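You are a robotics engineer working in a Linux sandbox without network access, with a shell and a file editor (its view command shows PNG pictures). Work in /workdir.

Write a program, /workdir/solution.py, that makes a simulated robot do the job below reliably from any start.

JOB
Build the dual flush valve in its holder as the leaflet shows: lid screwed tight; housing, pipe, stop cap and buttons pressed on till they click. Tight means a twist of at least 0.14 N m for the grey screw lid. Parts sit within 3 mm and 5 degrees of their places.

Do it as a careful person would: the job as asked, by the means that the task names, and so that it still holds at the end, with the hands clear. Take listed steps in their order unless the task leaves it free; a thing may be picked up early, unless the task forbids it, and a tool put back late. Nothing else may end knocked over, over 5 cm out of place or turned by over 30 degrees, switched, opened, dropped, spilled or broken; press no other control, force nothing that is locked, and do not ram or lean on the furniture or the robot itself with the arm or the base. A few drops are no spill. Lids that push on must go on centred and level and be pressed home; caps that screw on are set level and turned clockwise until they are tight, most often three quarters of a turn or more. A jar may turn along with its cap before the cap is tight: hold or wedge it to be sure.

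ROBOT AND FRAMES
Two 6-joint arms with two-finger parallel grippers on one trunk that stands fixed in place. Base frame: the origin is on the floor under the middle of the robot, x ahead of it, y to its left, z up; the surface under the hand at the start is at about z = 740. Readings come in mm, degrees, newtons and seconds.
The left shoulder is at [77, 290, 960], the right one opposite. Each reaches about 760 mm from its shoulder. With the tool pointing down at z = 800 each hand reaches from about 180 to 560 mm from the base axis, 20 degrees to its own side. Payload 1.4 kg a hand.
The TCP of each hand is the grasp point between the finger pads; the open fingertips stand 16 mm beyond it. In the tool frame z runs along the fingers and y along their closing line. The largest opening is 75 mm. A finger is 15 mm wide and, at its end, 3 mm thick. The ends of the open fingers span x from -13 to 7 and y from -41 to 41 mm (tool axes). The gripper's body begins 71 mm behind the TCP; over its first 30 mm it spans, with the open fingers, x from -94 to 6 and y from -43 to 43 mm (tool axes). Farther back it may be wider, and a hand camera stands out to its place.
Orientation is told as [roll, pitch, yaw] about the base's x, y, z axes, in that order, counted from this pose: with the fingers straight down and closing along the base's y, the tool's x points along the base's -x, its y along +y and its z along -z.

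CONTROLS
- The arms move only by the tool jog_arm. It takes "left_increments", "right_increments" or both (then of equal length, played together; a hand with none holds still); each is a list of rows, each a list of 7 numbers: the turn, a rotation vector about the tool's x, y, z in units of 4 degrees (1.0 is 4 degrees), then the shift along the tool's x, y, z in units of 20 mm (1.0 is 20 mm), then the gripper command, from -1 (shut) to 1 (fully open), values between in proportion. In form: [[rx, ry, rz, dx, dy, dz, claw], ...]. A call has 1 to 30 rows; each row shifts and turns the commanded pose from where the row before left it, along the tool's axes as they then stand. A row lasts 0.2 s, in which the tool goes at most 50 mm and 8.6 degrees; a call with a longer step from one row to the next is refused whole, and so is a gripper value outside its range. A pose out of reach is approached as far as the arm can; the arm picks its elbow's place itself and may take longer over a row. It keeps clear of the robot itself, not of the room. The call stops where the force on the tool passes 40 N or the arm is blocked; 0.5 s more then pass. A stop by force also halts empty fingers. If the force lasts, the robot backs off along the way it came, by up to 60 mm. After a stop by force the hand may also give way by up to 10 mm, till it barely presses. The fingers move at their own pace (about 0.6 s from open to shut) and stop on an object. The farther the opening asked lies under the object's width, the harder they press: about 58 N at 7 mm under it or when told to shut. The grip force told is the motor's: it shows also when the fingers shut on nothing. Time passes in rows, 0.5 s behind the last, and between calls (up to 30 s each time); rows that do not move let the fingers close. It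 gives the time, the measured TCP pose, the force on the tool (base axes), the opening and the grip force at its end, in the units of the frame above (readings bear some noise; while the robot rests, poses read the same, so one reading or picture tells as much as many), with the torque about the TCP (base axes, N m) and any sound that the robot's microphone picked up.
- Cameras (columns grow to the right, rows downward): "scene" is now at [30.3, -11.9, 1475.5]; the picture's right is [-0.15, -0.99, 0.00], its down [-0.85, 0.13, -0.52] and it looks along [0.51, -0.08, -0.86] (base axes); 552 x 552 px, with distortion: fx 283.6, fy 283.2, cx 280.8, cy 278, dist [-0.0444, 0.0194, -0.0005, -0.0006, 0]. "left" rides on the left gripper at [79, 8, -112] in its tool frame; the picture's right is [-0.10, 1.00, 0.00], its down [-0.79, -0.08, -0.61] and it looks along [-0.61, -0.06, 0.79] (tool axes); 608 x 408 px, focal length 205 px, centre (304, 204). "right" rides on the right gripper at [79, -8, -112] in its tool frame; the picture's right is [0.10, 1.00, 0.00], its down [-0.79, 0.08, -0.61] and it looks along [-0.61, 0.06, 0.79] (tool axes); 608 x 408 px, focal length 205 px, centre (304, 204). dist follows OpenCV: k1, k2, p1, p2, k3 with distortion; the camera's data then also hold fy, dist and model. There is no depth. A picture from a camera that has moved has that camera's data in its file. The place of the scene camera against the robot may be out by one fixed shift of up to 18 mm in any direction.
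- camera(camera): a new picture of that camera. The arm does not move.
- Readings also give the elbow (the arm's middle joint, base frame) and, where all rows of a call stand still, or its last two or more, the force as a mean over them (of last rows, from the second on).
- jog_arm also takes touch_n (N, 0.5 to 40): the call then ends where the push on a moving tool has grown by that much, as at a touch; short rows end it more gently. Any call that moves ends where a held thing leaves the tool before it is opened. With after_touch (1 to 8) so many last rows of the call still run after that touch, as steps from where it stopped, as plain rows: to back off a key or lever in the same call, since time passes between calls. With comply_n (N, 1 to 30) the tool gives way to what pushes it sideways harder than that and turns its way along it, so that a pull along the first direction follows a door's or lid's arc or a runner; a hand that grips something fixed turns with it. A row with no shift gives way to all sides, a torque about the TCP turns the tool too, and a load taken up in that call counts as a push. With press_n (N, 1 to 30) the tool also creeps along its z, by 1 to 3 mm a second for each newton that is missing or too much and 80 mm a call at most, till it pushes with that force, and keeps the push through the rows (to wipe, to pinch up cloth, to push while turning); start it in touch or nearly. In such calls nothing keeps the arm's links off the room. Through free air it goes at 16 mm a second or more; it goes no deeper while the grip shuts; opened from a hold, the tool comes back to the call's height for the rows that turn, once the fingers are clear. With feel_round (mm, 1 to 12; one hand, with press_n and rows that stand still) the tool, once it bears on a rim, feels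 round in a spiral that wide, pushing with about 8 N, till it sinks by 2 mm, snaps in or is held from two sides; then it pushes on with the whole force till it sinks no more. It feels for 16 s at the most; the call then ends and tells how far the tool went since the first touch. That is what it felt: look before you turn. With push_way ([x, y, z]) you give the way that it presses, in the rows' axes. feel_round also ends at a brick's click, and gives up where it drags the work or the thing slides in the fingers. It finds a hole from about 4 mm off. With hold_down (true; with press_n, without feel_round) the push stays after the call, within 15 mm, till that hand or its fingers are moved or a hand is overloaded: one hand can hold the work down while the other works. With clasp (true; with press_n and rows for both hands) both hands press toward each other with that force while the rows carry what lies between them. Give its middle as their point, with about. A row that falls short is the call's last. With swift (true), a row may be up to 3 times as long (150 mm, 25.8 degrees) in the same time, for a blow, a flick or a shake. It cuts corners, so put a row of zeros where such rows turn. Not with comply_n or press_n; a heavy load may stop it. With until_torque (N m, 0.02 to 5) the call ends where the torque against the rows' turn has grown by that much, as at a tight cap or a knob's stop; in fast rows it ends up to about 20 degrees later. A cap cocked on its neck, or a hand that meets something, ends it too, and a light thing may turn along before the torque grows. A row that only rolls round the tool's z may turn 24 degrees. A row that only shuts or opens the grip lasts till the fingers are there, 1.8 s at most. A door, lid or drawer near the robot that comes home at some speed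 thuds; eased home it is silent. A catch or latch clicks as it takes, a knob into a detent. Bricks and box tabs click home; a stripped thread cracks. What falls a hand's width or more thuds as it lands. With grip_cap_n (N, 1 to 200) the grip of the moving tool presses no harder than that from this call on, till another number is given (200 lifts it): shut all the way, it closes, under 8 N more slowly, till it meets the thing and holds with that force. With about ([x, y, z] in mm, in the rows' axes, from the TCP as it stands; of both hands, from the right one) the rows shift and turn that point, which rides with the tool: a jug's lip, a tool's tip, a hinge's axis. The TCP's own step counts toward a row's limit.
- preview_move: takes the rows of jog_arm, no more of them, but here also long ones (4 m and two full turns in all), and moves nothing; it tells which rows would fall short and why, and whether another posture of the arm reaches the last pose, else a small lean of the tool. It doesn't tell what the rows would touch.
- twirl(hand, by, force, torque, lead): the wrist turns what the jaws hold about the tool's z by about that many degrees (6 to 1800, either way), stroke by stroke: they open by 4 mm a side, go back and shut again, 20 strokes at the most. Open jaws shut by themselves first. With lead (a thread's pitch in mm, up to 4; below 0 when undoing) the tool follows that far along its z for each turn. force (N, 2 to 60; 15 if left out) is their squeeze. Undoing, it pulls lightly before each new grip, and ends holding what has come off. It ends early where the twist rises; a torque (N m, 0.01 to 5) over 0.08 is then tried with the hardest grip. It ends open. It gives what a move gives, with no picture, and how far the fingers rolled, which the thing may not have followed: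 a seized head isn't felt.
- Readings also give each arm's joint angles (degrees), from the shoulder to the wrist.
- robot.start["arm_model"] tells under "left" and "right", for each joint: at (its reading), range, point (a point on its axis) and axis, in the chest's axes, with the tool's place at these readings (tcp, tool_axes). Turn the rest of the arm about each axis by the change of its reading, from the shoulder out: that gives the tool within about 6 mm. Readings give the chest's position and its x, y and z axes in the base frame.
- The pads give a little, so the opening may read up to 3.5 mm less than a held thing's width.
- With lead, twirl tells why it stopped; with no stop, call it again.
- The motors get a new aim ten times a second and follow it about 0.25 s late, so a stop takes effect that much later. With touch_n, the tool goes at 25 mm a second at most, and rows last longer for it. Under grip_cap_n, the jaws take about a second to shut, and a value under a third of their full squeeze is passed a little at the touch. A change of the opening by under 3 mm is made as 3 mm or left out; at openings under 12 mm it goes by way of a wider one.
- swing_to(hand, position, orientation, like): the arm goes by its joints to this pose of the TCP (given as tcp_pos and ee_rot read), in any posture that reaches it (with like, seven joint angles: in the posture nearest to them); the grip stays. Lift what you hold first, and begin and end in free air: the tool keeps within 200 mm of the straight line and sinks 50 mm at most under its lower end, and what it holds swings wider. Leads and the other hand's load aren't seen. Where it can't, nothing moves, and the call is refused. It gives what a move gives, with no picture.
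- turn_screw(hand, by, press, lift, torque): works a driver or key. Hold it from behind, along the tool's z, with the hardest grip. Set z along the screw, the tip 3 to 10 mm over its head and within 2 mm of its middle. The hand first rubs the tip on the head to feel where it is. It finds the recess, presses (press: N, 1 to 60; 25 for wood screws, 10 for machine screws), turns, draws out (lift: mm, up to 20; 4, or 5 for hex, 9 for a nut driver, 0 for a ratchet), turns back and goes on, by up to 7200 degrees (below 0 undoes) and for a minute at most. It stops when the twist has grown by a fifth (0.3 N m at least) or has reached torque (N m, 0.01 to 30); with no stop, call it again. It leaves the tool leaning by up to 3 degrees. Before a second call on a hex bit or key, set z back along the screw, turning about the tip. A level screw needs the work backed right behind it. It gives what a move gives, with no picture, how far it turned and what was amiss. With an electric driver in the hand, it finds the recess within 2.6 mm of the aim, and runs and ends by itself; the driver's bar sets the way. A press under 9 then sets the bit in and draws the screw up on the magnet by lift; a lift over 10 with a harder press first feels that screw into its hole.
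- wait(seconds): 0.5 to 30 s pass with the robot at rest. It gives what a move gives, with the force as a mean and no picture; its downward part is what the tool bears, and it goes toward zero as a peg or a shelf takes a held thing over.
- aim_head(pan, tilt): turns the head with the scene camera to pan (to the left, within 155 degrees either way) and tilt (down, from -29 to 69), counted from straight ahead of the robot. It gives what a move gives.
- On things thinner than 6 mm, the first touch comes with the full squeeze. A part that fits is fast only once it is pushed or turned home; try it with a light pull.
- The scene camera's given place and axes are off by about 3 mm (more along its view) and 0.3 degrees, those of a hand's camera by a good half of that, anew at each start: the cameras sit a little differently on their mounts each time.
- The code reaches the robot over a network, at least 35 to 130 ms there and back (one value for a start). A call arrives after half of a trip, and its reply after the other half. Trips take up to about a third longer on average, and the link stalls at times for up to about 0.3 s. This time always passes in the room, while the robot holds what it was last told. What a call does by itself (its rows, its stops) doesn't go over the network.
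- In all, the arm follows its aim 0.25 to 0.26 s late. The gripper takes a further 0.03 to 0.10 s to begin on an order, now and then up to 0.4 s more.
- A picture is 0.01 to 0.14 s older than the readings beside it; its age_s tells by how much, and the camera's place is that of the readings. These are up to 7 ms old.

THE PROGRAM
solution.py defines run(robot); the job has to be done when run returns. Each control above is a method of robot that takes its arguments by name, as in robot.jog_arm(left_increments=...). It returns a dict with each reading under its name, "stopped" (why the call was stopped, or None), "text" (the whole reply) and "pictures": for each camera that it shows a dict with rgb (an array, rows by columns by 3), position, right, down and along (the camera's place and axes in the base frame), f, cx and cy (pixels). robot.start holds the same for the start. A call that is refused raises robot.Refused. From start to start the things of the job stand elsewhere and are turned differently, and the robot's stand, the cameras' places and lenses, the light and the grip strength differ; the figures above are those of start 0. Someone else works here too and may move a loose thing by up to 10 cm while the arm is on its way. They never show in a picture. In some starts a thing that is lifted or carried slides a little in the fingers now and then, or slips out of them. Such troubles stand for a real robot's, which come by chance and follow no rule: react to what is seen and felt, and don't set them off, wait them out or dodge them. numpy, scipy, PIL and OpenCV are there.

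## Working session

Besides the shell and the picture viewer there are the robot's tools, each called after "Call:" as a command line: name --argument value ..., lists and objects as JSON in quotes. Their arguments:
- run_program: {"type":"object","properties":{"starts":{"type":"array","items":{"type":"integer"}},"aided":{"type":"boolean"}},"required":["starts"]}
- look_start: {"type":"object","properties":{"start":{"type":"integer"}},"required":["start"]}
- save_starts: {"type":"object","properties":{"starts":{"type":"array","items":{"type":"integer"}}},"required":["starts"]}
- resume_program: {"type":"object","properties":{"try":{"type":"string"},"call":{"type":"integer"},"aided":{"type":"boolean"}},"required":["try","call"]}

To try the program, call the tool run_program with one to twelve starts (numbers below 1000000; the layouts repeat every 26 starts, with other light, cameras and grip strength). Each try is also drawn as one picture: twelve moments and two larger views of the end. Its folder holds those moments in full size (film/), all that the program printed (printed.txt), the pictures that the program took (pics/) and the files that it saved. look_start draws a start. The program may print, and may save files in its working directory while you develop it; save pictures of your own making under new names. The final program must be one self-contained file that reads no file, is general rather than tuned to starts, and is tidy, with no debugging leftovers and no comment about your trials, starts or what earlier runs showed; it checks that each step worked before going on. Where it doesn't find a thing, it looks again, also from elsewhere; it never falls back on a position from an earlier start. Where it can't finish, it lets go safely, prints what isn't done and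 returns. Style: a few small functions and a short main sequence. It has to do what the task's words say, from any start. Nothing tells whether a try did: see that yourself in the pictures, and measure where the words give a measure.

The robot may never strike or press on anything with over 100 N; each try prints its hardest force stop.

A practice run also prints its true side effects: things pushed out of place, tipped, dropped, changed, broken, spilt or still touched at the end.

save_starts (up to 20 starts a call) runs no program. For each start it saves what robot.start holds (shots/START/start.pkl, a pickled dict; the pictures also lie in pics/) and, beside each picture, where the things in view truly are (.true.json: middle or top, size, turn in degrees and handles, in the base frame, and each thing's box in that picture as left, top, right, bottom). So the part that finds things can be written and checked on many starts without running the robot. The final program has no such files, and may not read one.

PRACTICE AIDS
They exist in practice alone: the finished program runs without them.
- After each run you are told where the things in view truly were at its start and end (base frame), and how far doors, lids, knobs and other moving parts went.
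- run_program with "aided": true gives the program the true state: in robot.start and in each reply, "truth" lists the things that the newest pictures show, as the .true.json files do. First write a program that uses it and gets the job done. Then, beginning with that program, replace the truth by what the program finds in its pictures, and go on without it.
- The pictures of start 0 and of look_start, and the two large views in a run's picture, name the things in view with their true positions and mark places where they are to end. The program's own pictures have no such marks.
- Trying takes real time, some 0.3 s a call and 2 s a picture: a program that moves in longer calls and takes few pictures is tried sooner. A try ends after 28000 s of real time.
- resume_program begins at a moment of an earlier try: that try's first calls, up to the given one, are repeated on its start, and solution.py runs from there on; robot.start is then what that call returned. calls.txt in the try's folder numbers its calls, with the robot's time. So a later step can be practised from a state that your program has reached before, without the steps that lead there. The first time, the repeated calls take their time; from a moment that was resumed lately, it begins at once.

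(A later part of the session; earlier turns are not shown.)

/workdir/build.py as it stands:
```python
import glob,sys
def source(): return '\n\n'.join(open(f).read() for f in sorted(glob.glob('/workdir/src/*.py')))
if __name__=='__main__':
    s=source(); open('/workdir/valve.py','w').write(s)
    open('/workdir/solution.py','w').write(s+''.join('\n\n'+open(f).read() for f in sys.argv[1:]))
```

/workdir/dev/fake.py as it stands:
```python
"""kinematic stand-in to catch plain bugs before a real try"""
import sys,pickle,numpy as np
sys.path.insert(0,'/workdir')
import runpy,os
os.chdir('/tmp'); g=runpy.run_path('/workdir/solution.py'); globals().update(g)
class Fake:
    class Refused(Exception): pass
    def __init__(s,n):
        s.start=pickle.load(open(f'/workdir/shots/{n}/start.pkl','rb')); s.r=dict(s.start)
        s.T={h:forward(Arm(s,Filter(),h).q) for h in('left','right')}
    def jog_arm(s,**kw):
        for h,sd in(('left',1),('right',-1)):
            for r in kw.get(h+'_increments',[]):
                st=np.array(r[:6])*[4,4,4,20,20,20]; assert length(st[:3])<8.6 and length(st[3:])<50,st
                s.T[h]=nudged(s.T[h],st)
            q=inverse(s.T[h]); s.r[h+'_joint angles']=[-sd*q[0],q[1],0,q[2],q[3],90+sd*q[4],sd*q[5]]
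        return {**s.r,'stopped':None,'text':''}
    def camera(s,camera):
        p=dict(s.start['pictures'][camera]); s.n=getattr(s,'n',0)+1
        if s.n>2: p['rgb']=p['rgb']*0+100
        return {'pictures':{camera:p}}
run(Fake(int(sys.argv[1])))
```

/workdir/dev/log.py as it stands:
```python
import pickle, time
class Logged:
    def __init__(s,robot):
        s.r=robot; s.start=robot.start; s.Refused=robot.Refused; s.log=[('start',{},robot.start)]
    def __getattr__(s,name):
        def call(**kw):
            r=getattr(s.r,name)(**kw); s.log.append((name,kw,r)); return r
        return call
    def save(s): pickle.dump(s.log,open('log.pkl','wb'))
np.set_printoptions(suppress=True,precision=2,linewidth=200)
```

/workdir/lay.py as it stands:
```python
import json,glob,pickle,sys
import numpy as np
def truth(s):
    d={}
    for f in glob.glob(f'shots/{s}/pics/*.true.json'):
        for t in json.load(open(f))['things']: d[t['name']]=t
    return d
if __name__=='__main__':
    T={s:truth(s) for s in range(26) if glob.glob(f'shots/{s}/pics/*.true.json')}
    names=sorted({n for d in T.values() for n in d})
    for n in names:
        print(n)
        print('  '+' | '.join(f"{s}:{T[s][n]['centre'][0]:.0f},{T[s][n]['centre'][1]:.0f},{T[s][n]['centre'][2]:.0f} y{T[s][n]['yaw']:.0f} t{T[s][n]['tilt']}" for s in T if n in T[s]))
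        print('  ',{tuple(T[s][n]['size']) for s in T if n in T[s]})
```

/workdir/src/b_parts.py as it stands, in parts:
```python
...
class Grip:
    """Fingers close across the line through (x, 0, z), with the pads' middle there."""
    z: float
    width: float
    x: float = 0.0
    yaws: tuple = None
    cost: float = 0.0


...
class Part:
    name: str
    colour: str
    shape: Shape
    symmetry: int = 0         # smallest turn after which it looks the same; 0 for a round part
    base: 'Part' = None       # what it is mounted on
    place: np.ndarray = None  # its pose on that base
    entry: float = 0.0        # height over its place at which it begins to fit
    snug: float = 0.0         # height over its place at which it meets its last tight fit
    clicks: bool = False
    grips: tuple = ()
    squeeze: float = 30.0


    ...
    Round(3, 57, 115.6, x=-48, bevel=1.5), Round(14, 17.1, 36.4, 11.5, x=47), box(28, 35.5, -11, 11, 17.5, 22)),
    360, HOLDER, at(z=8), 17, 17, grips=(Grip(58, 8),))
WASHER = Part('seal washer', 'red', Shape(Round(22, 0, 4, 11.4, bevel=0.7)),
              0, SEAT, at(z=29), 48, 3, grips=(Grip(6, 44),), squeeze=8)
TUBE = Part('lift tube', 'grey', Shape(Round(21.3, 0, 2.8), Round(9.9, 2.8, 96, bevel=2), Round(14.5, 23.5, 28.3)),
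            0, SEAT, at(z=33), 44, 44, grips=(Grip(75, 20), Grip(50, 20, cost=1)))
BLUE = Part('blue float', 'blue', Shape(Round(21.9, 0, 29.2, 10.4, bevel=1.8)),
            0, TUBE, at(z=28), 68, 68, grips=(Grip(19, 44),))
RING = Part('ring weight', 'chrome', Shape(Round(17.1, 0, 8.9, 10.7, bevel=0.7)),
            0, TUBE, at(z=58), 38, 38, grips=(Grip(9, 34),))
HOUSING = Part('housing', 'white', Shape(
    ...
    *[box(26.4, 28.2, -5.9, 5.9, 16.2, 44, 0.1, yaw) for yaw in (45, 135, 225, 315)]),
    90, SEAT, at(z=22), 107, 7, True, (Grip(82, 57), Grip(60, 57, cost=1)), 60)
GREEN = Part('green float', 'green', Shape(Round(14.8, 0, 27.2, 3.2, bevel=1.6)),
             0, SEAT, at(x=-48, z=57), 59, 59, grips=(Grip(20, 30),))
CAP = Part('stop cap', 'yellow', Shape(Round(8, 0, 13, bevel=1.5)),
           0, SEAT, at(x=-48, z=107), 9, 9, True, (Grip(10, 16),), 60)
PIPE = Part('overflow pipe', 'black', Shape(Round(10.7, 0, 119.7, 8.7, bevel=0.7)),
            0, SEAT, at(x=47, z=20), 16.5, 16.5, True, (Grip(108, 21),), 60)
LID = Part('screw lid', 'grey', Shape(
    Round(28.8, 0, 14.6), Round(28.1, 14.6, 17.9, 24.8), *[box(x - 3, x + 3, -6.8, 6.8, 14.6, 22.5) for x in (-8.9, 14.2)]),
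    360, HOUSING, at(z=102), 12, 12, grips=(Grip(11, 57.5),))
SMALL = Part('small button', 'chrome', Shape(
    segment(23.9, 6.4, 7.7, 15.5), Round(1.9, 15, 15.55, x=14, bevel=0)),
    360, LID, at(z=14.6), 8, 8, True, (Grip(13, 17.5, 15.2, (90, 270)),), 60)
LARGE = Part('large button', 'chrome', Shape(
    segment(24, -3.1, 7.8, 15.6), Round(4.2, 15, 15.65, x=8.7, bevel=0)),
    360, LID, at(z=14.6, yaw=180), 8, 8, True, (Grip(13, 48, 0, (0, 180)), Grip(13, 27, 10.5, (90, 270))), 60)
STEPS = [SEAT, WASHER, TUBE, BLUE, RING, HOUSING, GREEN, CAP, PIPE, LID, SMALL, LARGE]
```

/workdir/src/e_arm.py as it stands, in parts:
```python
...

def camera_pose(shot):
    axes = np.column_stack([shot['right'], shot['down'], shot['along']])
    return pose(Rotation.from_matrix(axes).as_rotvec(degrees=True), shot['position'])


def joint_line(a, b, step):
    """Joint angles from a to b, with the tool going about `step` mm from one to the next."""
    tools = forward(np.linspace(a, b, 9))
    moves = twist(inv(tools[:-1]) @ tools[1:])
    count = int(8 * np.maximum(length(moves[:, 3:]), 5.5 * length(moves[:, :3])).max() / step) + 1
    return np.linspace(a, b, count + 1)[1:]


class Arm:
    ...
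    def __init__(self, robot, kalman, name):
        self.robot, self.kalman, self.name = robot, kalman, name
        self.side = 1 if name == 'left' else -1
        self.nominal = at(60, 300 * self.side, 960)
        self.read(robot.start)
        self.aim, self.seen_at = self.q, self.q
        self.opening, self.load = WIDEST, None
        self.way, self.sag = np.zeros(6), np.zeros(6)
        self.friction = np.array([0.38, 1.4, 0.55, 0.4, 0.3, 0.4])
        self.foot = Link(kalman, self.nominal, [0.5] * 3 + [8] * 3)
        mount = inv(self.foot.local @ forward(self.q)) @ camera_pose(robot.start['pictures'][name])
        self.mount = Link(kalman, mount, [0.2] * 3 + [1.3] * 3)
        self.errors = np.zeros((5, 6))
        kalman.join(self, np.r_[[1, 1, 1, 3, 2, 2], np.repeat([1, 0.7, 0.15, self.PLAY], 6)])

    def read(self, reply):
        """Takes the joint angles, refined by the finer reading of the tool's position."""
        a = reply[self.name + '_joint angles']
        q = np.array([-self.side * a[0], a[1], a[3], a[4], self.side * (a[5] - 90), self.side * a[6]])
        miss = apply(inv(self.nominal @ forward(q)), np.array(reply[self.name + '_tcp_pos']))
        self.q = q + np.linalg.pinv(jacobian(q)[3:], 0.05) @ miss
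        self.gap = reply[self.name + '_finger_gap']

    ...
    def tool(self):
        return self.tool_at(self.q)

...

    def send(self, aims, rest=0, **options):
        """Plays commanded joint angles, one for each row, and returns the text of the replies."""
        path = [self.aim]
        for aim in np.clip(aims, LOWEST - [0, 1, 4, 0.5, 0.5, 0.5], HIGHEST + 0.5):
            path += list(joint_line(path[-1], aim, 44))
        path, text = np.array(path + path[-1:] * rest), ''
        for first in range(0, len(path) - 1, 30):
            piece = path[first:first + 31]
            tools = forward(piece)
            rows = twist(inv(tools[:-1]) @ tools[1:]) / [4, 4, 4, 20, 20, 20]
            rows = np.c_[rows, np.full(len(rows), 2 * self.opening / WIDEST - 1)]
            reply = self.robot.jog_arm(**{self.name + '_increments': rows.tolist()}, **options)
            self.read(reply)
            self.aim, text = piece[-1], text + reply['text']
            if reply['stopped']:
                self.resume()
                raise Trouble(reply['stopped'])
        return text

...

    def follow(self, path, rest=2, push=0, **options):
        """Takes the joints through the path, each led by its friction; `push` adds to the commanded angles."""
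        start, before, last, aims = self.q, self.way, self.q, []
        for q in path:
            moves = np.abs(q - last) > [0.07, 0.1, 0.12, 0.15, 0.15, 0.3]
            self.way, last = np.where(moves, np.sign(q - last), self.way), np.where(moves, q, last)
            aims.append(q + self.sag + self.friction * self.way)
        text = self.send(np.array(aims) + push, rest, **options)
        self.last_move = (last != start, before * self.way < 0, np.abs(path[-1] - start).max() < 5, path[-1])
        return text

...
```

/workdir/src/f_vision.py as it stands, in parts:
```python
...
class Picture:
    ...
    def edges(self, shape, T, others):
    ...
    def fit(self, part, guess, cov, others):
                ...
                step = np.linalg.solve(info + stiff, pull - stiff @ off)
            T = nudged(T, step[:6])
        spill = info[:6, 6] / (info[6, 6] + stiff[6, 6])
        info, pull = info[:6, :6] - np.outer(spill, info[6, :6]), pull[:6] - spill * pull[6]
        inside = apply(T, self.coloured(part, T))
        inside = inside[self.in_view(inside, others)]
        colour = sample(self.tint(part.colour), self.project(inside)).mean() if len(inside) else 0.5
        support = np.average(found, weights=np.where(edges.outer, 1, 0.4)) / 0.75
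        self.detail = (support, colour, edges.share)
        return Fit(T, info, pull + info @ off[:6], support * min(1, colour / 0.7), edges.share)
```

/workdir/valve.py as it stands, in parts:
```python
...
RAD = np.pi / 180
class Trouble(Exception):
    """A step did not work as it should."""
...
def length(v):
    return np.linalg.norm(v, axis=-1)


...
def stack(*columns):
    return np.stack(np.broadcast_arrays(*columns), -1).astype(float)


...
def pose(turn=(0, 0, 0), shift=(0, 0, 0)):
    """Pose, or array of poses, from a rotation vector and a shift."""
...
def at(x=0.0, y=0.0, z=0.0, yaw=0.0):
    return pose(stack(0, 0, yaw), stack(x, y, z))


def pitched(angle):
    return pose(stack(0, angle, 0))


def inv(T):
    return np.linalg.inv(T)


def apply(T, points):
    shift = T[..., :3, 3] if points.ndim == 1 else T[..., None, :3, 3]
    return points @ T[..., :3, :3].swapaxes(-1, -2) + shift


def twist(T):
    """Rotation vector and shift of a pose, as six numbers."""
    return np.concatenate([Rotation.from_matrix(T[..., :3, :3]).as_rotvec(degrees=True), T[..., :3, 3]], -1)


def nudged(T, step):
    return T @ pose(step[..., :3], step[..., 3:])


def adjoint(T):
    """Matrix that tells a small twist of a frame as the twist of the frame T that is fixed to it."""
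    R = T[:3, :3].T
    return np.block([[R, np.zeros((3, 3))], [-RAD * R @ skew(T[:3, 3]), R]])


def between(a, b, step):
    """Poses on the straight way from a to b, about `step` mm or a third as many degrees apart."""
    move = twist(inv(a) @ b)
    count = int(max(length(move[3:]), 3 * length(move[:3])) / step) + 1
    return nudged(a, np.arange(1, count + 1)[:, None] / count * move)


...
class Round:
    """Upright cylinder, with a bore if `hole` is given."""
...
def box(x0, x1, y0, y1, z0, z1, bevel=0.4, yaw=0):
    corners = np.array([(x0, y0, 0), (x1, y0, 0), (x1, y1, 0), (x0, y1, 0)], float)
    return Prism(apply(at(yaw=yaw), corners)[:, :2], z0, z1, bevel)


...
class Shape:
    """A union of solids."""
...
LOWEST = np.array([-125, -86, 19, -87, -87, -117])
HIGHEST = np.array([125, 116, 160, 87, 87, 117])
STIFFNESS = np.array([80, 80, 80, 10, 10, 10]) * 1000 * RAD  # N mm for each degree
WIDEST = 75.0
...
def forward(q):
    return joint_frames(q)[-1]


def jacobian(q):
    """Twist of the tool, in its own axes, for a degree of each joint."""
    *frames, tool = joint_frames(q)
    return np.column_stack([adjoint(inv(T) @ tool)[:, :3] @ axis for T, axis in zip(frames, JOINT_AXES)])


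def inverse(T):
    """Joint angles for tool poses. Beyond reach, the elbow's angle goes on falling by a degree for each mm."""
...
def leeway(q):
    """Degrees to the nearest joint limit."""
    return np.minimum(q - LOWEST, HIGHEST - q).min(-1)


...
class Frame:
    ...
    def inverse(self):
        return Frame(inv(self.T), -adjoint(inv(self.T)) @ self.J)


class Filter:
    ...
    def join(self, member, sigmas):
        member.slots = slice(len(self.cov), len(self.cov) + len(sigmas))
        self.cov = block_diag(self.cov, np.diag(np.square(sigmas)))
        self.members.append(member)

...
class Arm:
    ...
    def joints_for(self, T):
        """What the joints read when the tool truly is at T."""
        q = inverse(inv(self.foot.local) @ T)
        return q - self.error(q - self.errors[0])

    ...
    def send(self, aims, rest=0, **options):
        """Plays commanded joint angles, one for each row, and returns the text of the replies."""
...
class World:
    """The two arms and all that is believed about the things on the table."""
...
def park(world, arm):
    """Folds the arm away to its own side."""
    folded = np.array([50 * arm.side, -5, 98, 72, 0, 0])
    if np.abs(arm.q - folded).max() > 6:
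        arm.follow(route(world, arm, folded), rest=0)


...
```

```bash
cd /workdir && cat > dev/e8.py <<'E'
def run(robot):
    robot=Logged(robot); w=World(robot); L,R=w.arms
    T0=at(60,-300,0,-35)@at(380,0,960)@pitched(160); q0=R.joints_for(T0); f=np.array([.4,1.5,.8,.6,.5,.5])*[1,1,-1,1,1,1]
    R.send([q0],2)
    def where():
        R.send([q0+f*a*(-1)**i for i,a in enumerate(np.linspace(2,.3,20))]+[q0],1); return forward(R.q)
    A=where()
    for name,row in (('x.024',[0,0,0,.024,0,0]),('x.004',[0,0,0,.004,0,0]),('x.0244',[0,0,0,.0204,0,0]),('z.024',[0,0,0,0,0,-.024]),('ry.024',[0,.024,0,0,0,0]),('ry.004',[0,.004,0,0,0,0]),('rz.024',[0,0,.024,0,0,0]),('mix',[0,.03,0,.03,0,-.03]),('mix2',[0,.06,0,.06,0,0])):
        row=np.array(row); k=[4,4,4,20,20,20]
        back=twist(inv(np.linalg.matrix_power(nudged(np.eye(4),row*k),29)))/k
        for _ in range(4): robot.jog_arm(right_increments=[list(row)+[1]]*29+[list(back)+[1]])
        B=where(); print(name,twist(inv(A)@B)); A=B
E
python build.py dev/log.py dev/e8.py
```

```text
(no output)
```

Call:
run_program --starts '[0]'

```text
start 0: the program ran to its end; ended at 293 s after 47 calls; force stops 0; side effects: none; picture: runs/013_start0/film.png
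truly, at the start (base frame, mm): valve seat middle [490.0, 115.0, 798.0], turned -4.0 degrees; red seal washer middle [459.0, -197.0, 758.0], turned -84.0 degrees; grey lift tube middle [555.0, -251.0, 788.0], turned 42.0 degrees; blue float middle [376.0, -215.0, 755.0], turned 30.0 degrees; steel ring weight middle [309.0, -414.0, 744.0], turned -40.0 degrees; green float middle [310.0, -197.0, 754.0], turned 138.0 degrees; white valve housing middle [398.0, 234.0, 768.0], turned 95.0 degrees; black overflow pipe middle [470.0, -309.0, 808.0], turned -84.0 degrees; yellow stop cap middle [320.0, -279.0, 747.0], turned -55.0 degrees; grey screw lid middle [333.0, -87.0, 751.0], turned 86.0 degrees; large flush button middle [359.0, 47.0, 748.0], turned -158.0 degrees; small flush button middle [581.0, 237.0, 748.0], turned -117.0 degrees; peg board middle [465.0, -254.0, 757.0], turned -84.0 degrees
truly, at the end (base frame, mm): valve seat middle [490.0, 115.0, 798.0], turned -4.0 degrees; red seal washer middle [459.0, -197.0, 758.0], turned -84.0 degrees; grey lift tube middle [555.0, -251.0, 788.0], turned 42.0 degrees; blue float middle [376.0, -215.0, 755.0], turned 30.0 degrees; steel ring weight middle [309.0, -414.0, 744.0], turned -40.0 degrees; green float middle [310.0, -197.0, 754.0], turned 138.0 degrees; white valve housing middle [398.0, 234.0, 768.0], turned 95.0 degrees; black overflow pipe middle [470.0, -309.0, 808.0], turned -84.0 degrees; yellow stop cap middle [320.0, -279.0, 747.0], turned -55.0 degrees; grey screw lid middle [333.0, -87.0, 751.0], turned 86.0 degrees; large flush button middle [359.0, 47.0, 748.0], turned -158.0 degrees; peg board middle [465.0, -254.0, 757.0], turned -84.0 degrees
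x.024 [-0.12 -0.29 -0.12  1.83  0.4  -0.43]
x.004 [ 0.04  0.24 -0.02  3.09 -0.08  1.55]
x.0244 [-0.   -0.13  0.06 -0.65 -0.3  -1.57]
z.024 [-0.07  0.13 -0.19 -0.38  1.29 -2.31]
ry.024 [-0.08  0.42  0.14  0.17 -0.59 -0.48]
ry.004 [ 0.03  0.54 -0.06  0.98 -0.43  0.4 ]
rz.024 [ 0.09 -0.02  0.49 -0.1   0.2   0.03]
mix [-0.02  0.01 -0.02 -0.23  0.17  0.08]
mix2 [-0.01  0.02 -0.07 -0.86  0.41 -0.77]
```

```bash
cd /workdir
python - <<'E'
s=open('src/e_arm.py').read()
old=s[s.index("    def send(self"):s.index("    def follow(self")]
new='''    def row(self, aim):
        """The next row, which takes the commanded pose to these joint angles."""
        step = (twist(inv(self.command) @ forward(aim)) / ROW_UNITS).round(2)
        self.aim, self.command = aim, nudged(self.command, step * ROW_UNITS)
        return [*step.tolist(), 2 * self.opening / WIDEST - 1]

    def send(self, aims, rest=0, **options):
        """Plays commanded joint angles, one for each row, and returns the text of the replies."""
        aims = np.clip(aims, LOWEST - [0, 1, 4, 0.5, 0.5, 0.5], HIGHEST + 0.5)
        rows = [self.row(q) for aim in [*aims] + [aims[-1]] * rest for q in joint_line(self.aim, aim, 44)]
        text = ''
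        for first in range(0, len(rows), 30):
            reply = self.robot.jog_arm(**{self.name + '_increments': rows[first:first + 30]}, **options)
            self.read(reply)
            text += reply['text']
            if reply['stopped']:
                self.resume()
                raise Trouble(reply['stopped'])
        return text

    def resume(self):
        """Where the commanded pose is unknown, as after a stop, sets it to where the tool is."""
        self.aim, self.command = self.q, forward(self.q)
        T = self.nominal @ self.command
        angles = Rotation.from_matrix((T @ pitched(180))[:3, :3]).as_euler('xyz', degrees=True)
        self.read(self.robot.swing_to(hand=self.name, position=T[:3, 3].tolist(), orientation=angles.tolist()))

'''
s=s.replace(old,new).replace("self.aim, self.seen_at = self.q, self.q","self.aim, self.command, self.seen_at = self.q, forward(self.q), self.q")
s=s.replace("def camera_pose","ROW_UNITS = np.array([4, 4, 4, 20, 20, 20])\n\n\ndef camera_pose")
open('src/e_arm.py','w').write(s)
s=open('dev/fake.py').read()
s=s.replace("s.r[h+'_joint angles']=","s.r[h+'_tcp_pos']=s.T[h][:3,3]+[60,300*sd,960]; s.r[h+'_joint angles']=").replace("    def camera(","    def swing_to(s,**kw): return {**s.r,'stopped':None,'text':''}\n    def camera(")
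open('dev/fake.py','w').write(s)
E
cat > dev/e7.py <<'E'
def run(robot):
    robot=Logged(robot); w=World(robot); L,R=w.arms; rng=np.random.default_rng(0)
    q=R.q; R.resume(); print('resume',R.q-q)
    park(w,L); f=np.array([.4,1.5,.8,.6,.5,.5]); off=np.array([1.5,-4,-3,2.5,2,2]); alt=np.array([1,1,-1,1,1,1])
    def ramp(n,o=off): return lambda q:np.vstack([np.linspace(R.aim,q+o,3)[1:],[q+o],np.linspace(q+o,q,n+1)[1:]])
    def dith(k,a0,a1,n): return lambda q:np.array([q+alt*f*a*(-1)**i for i,a in enumerate(np.linspace(a0,a1,n)) for _ in range(k)]+[q])
    def vert(step):
        def g(q):
            P=inverse(at(z=np.r_[15,30,40,40,np.arange(40-step,-.1,-step)])@forward(q)); P[:4]+=off*[1,0,0,0,1,1]; return P
        return g
    def vd(q):
        z=np.r_[12,12,np.linspace(12,0,10),0,0,0,0]; a=np.r_[[1.4]*12,1.1,.8,.5,0]*(-1)**np.arange(16)
        return inverse(at(z=z)@forward(q))+a[:,None]*alt*f
    ways=dict(r4=ramp(4),r10=ramp(10),v5=vert(5),v2=vert(2),d1=dith(1,2,.3,20),d1s=dith(1,1.6,.5,8),d2=dith(2,1.5,.4,6),vd=vd)
    for k,(rad,z,tilt) in enumerate(((350,940,0),(480,940,25),(580,940,40))):
        T0=at(60,-300,0,-35)@at(rad,0,z)@pitched(180-tilt); R.send([R.joints_for(T0)],2)
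        for name,g in ways.items():
            E=[];Q=[]
            for i in range(8):
                T=T0.copy(); T[:3,3]+=rng.normal(0,1.5,3); q=R.joints_for(T); R.send(g(q),1)
                E.append((R.tool[:3,3]-T[:3,3])@at(yaw=-35)[:3,:3]); Q.append(q-R.q)
            print(k,name,np.std(E,0,ddof=1),np.mean(Q,0),np.std(Q,0,ddof=1))
E
python build.py dev/log.py dev/e7.py && python dev/fake.py 0 2>&1 | tail -1
```

```text
2 vd [0.05 0.06 0.07] [-0.    0.   -0.01  0.03  0.01  0.01] [0.01 0.02 0.03 0.02 0.   0.01]
```

Call:
run_program --starts '[0]'

```text
start 0: the program ran to its end; ended at 731 s after 197 calls; force stops 0; side effects: none; picture: runs/014_start0/film.png
truly, at the start (base frame, mm): valve seat middle [490.0, 115.0, 798.0], turned -4.0 degrees; red seal washer middle [459.0, -197.0, 758.0], turned -84.0 degrees; grey lift tube middle [555.0, -251.0, 788.0], turned 42.0 degrees; blue float middle [376.0, -215.0, 755.0], turned 30.0 degrees; steel ring weight middle [309.0, -414.0, 744.0], turned -40.0 degrees; green float middle [310.0, -197.0, 754.0], turned 138.0 degrees; white valve housing middle [398.0, 234.0, 768.0], turned 95.0 degrees; black overflow pipe middle [470.0, -309.0, 808.0], turned -84.0 degrees; yellow stop cap middle [320.0, -279.0, 747.0], turned -55.0 degrees; grey screw lid middle [333.0, -87.0, 751.0], turned 86.0 degrees; large flush button middle [359.0, 47.0, 748.0], turned -158.0 degrees; small flush button middle [581.0, 237.0, 748.0], turned -117.0 degrees; peg board middle [465.0, -254.0, 757.0], turned -84.0 degrees
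truly, at the end (base frame, mm): valve seat middle [490.0, 115.0, 798.0], turned -4.0 degrees; red seal washer middle [459.0, -197.0, 758.0], turned -84.0 degrees; grey lift tube middle [555.0, -251.0, 788.0], turned 42.0 degrees; blue float middle [376.0, -215.0, 755.0], turned 30.0 degrees; steel ring weight middle [309.0, -414.0, 744.0], turned -40.0 degrees; green float middle [310.0, -197.0, 754.0], turned 138.0 degrees; white valve housing middle [398.0, 234.0, 768.0], turned 95.0 degrees; black overflow pipe middle [470.0, -309.0, 808.0], turned -84.0 degrees; yellow stop cap middle [320.0, -279.0, 747.0], turned -55.0 degrees; grey screw lid middle [333.0, -87.0, 751.0], turned 86.0 degrees; large flush button middle [359.0, 47.0, 748.0], turned -158.0 degrees; small flush button middle [581.0, 237.0, 748.0], turned -117.0 degrees; valve carton middle [852.0, -550.0, 790.0], turned -96.0 degrees; peg board middle [465.0, -254.0, 757.0], turned -84.0 degrees
resume [ 0.04  0.01 -0.02 -0.02  0.02 -0.01]
0 r4 [0.47 0.38 0.36] [-0.21  1.02  0.43 -0.37 -0.69 -0.71] [0.05 0.13 0.19 0.15 0.13 0.13]
0 r10 [0.13 0.29 0.47] [-0.44  1.2   0.29 -0.21 -0.42 -0.56] [0.07 0.08 0.09 0.11 0.13 0.16]
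0 v5 [0.44 0.38 2.56] [-0.28  0.27  0.72 -0.5  -0.5  -0.59] [0.04 0.4  0.22 0.2  0.1  0.1 ]
0 v2 [0.39 0.24 2.32] [-0.24  0.08  0.62 -0.41 -0.64 -0.53] [0.06 0.37 0.23 0.17 0.11 0.04]
0 d1 [0.71 0.49 0.78] [-0.05 -0.38 -0.24  0.06 -0.13 -0.1 ] [0.07 0.18 0.23 0.11 0.06 0.09]
0 d1s [0.47 1.02 1.4 ] [-0.04 -0.43 -0.06 -0.01 -0.09  0.07] [0.14 0.23 0.19 0.11 0.02 0.18]
0 d2 [0.77 0.39 0.79] [ 0.01 -0.29 -0.04 -0.07  0.02 -0.02] [0.07 0.17 0.3  0.16 0.04 0.13]
0 vd [0.55 0.75 1.39] [-0.03 -0.29  0.06 -0.19 -0.03  0.06] [0.1  0.24 0.18 0.13 0.05 0.17]
1 r4 [0.6  0.56 0.8 ] [-0.28  1.24  0.37 -0.56 -0.57 -0.53] [0.1  0.17 0.35 0.24 0.14 0.14]
1 r10 [0.56 0.71 1.39] [-0.38  1.25  0.39 -0.44 -0.52 -0.53] [0.09 0.12 0.25 0.18 0.08 0.07]
1 v5 [0.57 0.42 4.  ] [-0.23 -0.38  0.81 -0.81 -0.57 -0.58] [0.09 0.52 0.16 0.13 0.17 0.12]
1 v2 [0.35 0.6  2.49] [-0.22 -0.33  0.67 -0.64 -0.48 -0.54] [0.06 0.29 0.18 0.12 0.08 0.1 ]
1 d1 [0.63 0.5  2.52] [-0.03 -0.29 -0.27  0.   -0.08 -0.01] [0.06 0.27 0.21 0.12 0.05 0.14]
1 d1s [0.97 0.63 1.88] [-0.02 -0.24 -0.25  0.01 -0.07  0.  ] [0.08 0.34 0.34 0.18 0.05 0.11]
1 d2 [0.88 0.33 1.41] [-0.   -0.16 -0.16 -0.01 -0.04 -0.04] [0.06 0.2  0.33 0.18 0.09 0.09]
1 vd [1.12 0.87 2.12] [ 0.01 -0.34  0.17 -0.32  0.   -0.04] [0.11 0.26 0.38 0.18 0.07 0.16]
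2 r4 [0.81 0.76 1.05] [-0.29  1.27  0.54 -0.75 -0.57 -0.58] [0.09 0.36 0.62 0.38 0.12 0.09]
2 r10 [0.66 0.63 2.2 ] [-0.4   1.34  0.43 -0.54 -0.45 -0.56] [0.07 0.22 0.38 0.28 0.09 0.15]
2 v5 [0.56 0.79 3.42] [-0.24 -1.68  0.82 -0.9  -0.5  -0.63] [0.09 0.32 0.34 0.2  0.11 0.19]
2 v2 [0.89 0.66 4.9 ] [-0.18 -1.47  0.71 -0.82 -0.62 -0.54] [0.07 0.35 0.52 0.31 0.09 0.14]
2 d1 [0.75 0.44 3.  ] [ 0.01 -0.07 -0.35  0.17 -0.05  0.02] [0.06 0.26 0.25 0.21 0.12 0.12]
2 d1s [0.36 0.8  2.3 ] [ 0.12 -0.67 -0.14 -0.03 -0.18 -0.12] [0.1  0.27 0.28 0.27 0.1  0.13]
2 d2 [1.04 0.56 2.07] [-0.05 -0.24 -0.38  0.03 -0.01  0.02] [0.06 0.14 0.4  0.22 0.05 0.07]
2 vd [0.63 0.75 1.49] [-0.03 -0.38 -0.11 -0.25 -0.01  0.09] [0.09 0.27 0.35 0.21 0.08 0.08]
```

```bash
cd /workdir
python - <<'E'
s=open('src/e_arm.py').read()
s=s[:s.index("    def follow(self")]+'''    def follow(self, path, rest=1, push=0, **options):
        """Takes the joints through the path, each led by its friction; `push` adds to the commanded angles."""
        last, aims = self.q, []
        for q in path:
            moves = np.abs(q - last) > 0.4 * FRICTION.clip(0, 0.6)
            self.way, last = np.where(moves, np.sign(q - last), self.way), np.where(moves, q, last)
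            aims.append(q + self.sag + FRICTION * self.way)
        return self.send(np.array(aims) + push, rest, **options)

    def slide(self, T, step=8, **options):
        """Goes straight to T."""
        return self.follow(self.joints_for(between(self.tool, T, step)), **options)

    def land(self, T, tip, height=16):
        """Backs off and comes straight down to T with the point `tip`, leaning so that no joint stands still."""
        q = self.joints_for(T)
        over = self.joints_for(at(z=height) @ T @ pose(shift=tip) @ pose(LEANS) @ pose(shift=-tip))
        merit = (np.abs(over - q) / [1, 1.5, 1.5, 1.5, 1.5, 1.5]).clip(0, 1) + 0.2 * (np.sign(q - over) == self.way)
        over = over[np.argmax(merit.sum(1) - 0.15 * length(LEANS) + leeway(over).clip(None, 0))]
        aims = np.linspace(over, q, 6) + self.sag + FRICTION * np.sign(q - over)
        self.way = np.sign(q - over)
        back = over + self.sag - 0.7 * FRICTION * self.way
        return self.send([(self.aim + back) / 2, back, *aims], rest=1)

    def settle(self, T, tip=np.zeros(3), within=(1.5, 1.5)):
        """Lands at T, again and again with a corrected aim, until `tip` is that near sideways and in height."""
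        for turn in range(7):
            self.land(T, tip)
            self.sag = (self.sag + (self.joints_for(T) - self.q) * (0.8, 0.5, 0.4)[min(turn, 2)]).clip(-3, 3)
            miss = apply(self.tool, tip) - apply(T, tip)
            if length(miss[:2]) < within[0] * (1 + turn / 6) and abs(miss[2]) < within[1] * (1 + turn / 6):
                break

    def thrust(self, force, tip):
        """What has to be added to the commanded angles for the point `tip` to push with this force."""
        rates = self.tool[:3, :3] @ (adjoint(pose(shift=tip)) @ jacobian(self.q))[3:]
        return force @ rates / RAD / STIFFNESS

    def fingers(self, opening, squeeze=30):
        self.opening = min(opening, WIDEST)
        return self.send([self.aim], rest=1, grip_cap_n=squeeze)
'''
s=s.replace('''        self.way, self.sag = np.zeros(6), np.zeros(6)
        self.friction = np.array([0.38, 1.4, 0.55, 0.4, 0.3, 0.4])
''','''        self.way, self.sag = np.zeros(6), np.array([0, -0.2, -0.15, 0, 0, 0])
''').replace("ROW_UNITS = np.array([4, 4, 4, 20, 20, 20])\n","""ROW_UNITS = np.array([4, 4, 4, 20, 20, 20])
FRICTION = np.array([0.3, 1.35, 0.6, 0.55, 0.55, 0.55])  # degrees by which a moving joint trails its command
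LEANS = stack(*np.meshgrid(*[np.linspace(-2.4, 2.4, 5)] * 3)).reshape(-1, 3)
""")
open('src/e_arm.py','w').write(s)

s=open('src/b_parts.py').read()
s=s.replace('''"""Fingers close across the line through (x, 0, z), with the pads' middle there."""''','''"""The fingers close across the upright line through (x, 0), and reach down to z."""''')
s=s.replace("    clicks: bool = False\n","    spare: float = 0.0        # height from which it slides home by itself\n    clicks: bool = False\n")
s=s.replace("17, 17, grips=(Grip(58, 8),))","17, 17, grips=(Grip(46, 8), Grip(58, 8, cost=0.5)))")
s=s.replace("48, 3, grips=(Grip(6, 44),), squeeze=8)","48, 3, 1, grips=(Grip(-1, 44),), squeeze=8)")
s=s.replace("44, 44, grips=(Grip(75, 20), Grip(50, 20, cost=1)))","44, 44, 20, grips=(Grip(45, 20), Grip(68, 20, cost=0.5)))")
s=s.replace("68, 68, grips=(Grip(19, 44),))","68, 68, 40, grips=(Grip(10, 44),))")
s=s.replace("38, 38, grips=(Grip(9, 34),))","38, 38, 20, grips=(Grip(2, 34),))")
s=s.replace("107, 7, True, (Grip(82, 57), Grip(60, 57, cost=1)), 60)","107, 7, 0, True, (Grip(72, 57), Grip(52, 57, cost=0.5)), 60)")
s=s.replace("59, 59, grips=(Grip(20, 30),))","59, 59, 40, grips=(Grip(11, 30),))")
s=s.replace("9, 9, True, (Grip(10, 16),), 60)","9, 9, 0, True, (Grip(3, 16),), 60)")
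s=s.replace("16.5, 16.5, True, (Grip(108, 21),), 60)","16.5, 16.5, 0, True, (Grip(75, 21), Grip(100, 21, cost=0.5)), 60)")
s=s.replace("grips=(Grip(11, 57.5),))","grips=(Grip(4, 57.5),))")
s=s.replace("8, 8, True, (Grip(13, 17.5, 15.2, (90, 270)),), 60)","8, 8, 0, True, (Grip(6.5, 17.5, 15.2, (90, 270)),), 60)")
s=s.replace("8, 8, True, (Grip(13, 48, 0, (0, 180)), Grip(13, 27, 10.5, (90, 270))), 60)","8, 8, 0, True, (Grip(6.5, 48, 0, (0, 180)), Grip(6.5, 27, 10.5, (90, 270))), 60)")
s+='''
PEG_BOARD = Shape(box(-27, 143, -32, 32, 0, 8), Round(9, 8, 34), Round(8, 8, 34, x=113))
'''
open('src/b_parts.py','w').write(s)

s=open('src/f_vision.py').read()
s=s.replace("        self.detail = (support, colour, edges.share)\n","")
open('src/f_vision.py','w').write(s)
E
grep -n "" src/g_world.py | sed -n '88,122p' >/dev/null; python - <<'E'
import sys; sys.path.insert(0,'/workdir')
from lay import truth
import numpy as np
for s in range(26):
    t=truth(s); 
    print(s,' '.join(f"{k.split()[-1][:4] if 'button' not in k else k[:5]}:{v['centre'][0]:.0f},{v['centre'][1]:.0f}" for k,v in t.items() if k in('white valve housing','peg board','valve seat','large flush button','small flush button','green float')))
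E
```

```text
0 seat:490,115 floa:310,-197 hous:398,234 large:359,47 small:581,237 boar:465,-254
1 seat:452,195 floa:554,-79 hous:578,27 large:619,263 small:368,-64 boar:491,-320
2 seat:594,-146 floa:610,-371 hous:475,63 large:329,-213 small:304,-74 boar:458,-353
3 seat:437,166 floa:413,-132 hous:448,420 large:609,300 small:285,76 boar:554,-246
4 seat:348,242 floa:333,-284 hous:649,245 large:245,129 small:326,-23 boar:510,-181
5 seat:627,8 floa:711,-458 hous:524,211 large:339,-7 small:325,61 boar:495,-427
6 seat:487,302 floa:366,-242 hous:465,201 large:656,253 small:373,106 boar:563,-262
7 seat:378,219 floa:555,-109 hous:362,342 large:280,167 small:356,464 boar:426,-163
8 seat:397,-248 floa:404,-390 hous:716,-9 large:315,20 small:483,-41 boar:573,-465
9 seat:470,61 floa:346,-294 hous:349,182 large:558,71 small:463,318 boar:462,-303
10 seat:619,201 floa:370,-325 hous:359,287 large:512,174 small:507,390
11 seat:592,-54 floa:359,-443 hous:547,122 large:423,76 small:604,246 boar:471,-268
12 seat:363,-202 floa:400,-277 hous:580,64 large:401,62 small:344,82 boar:547,-366
13 seat:601,120 floa:319,2 hous:396,187 small:481,177 boar:510,-284
14 seat:255,99 floa:343,-49 hous:507,81 large:591,-33 small:515,-63 boar:524,-327
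15 seat:559,-239 floa:242,-121 hous:476,41 large:722,-110 small:544,-89 boar:323,-344
16 seat:610,36 floa:638,-424 hous:446,129 large:705,242 small:420,15
17 seat:302,1 floa:196,-424 hous:661,-31 large:541,-93 small:564,210 boar:438,-266
18 seat:370,153 floa:446,-261 hous:307,338 large:273,7 small:530,279 boar:605,-205
19 seat:348,214 floa:432,-367 hous:509,54 large:243,163 small:307,56 boar:525,-381
20 seat:493,145 floa:552,-86 hous:360,235 large:291,-27 small:287,30 boar:447,-273
21 seat:496,-38 floa:315,-196 hous:503,131 large:639,74 small:370,-11 boar:656,-351
22 seat:580,63 floa:651,-253 hous:578,199 large:379,208 small:477,310 boar:535,-285
23 seat:358,588 floa:448,-201 hous:446,479 large:715,452 small:538,379 boar:467,-47
24 seat:473,132 floa:354,-416 hous:581,310 large:631,-27 small:388,22 boar:579,-359
25 seat:323,173 floa:323,-200 hous:497,232 large:259,22 small:334,399 boar:443,-225
```

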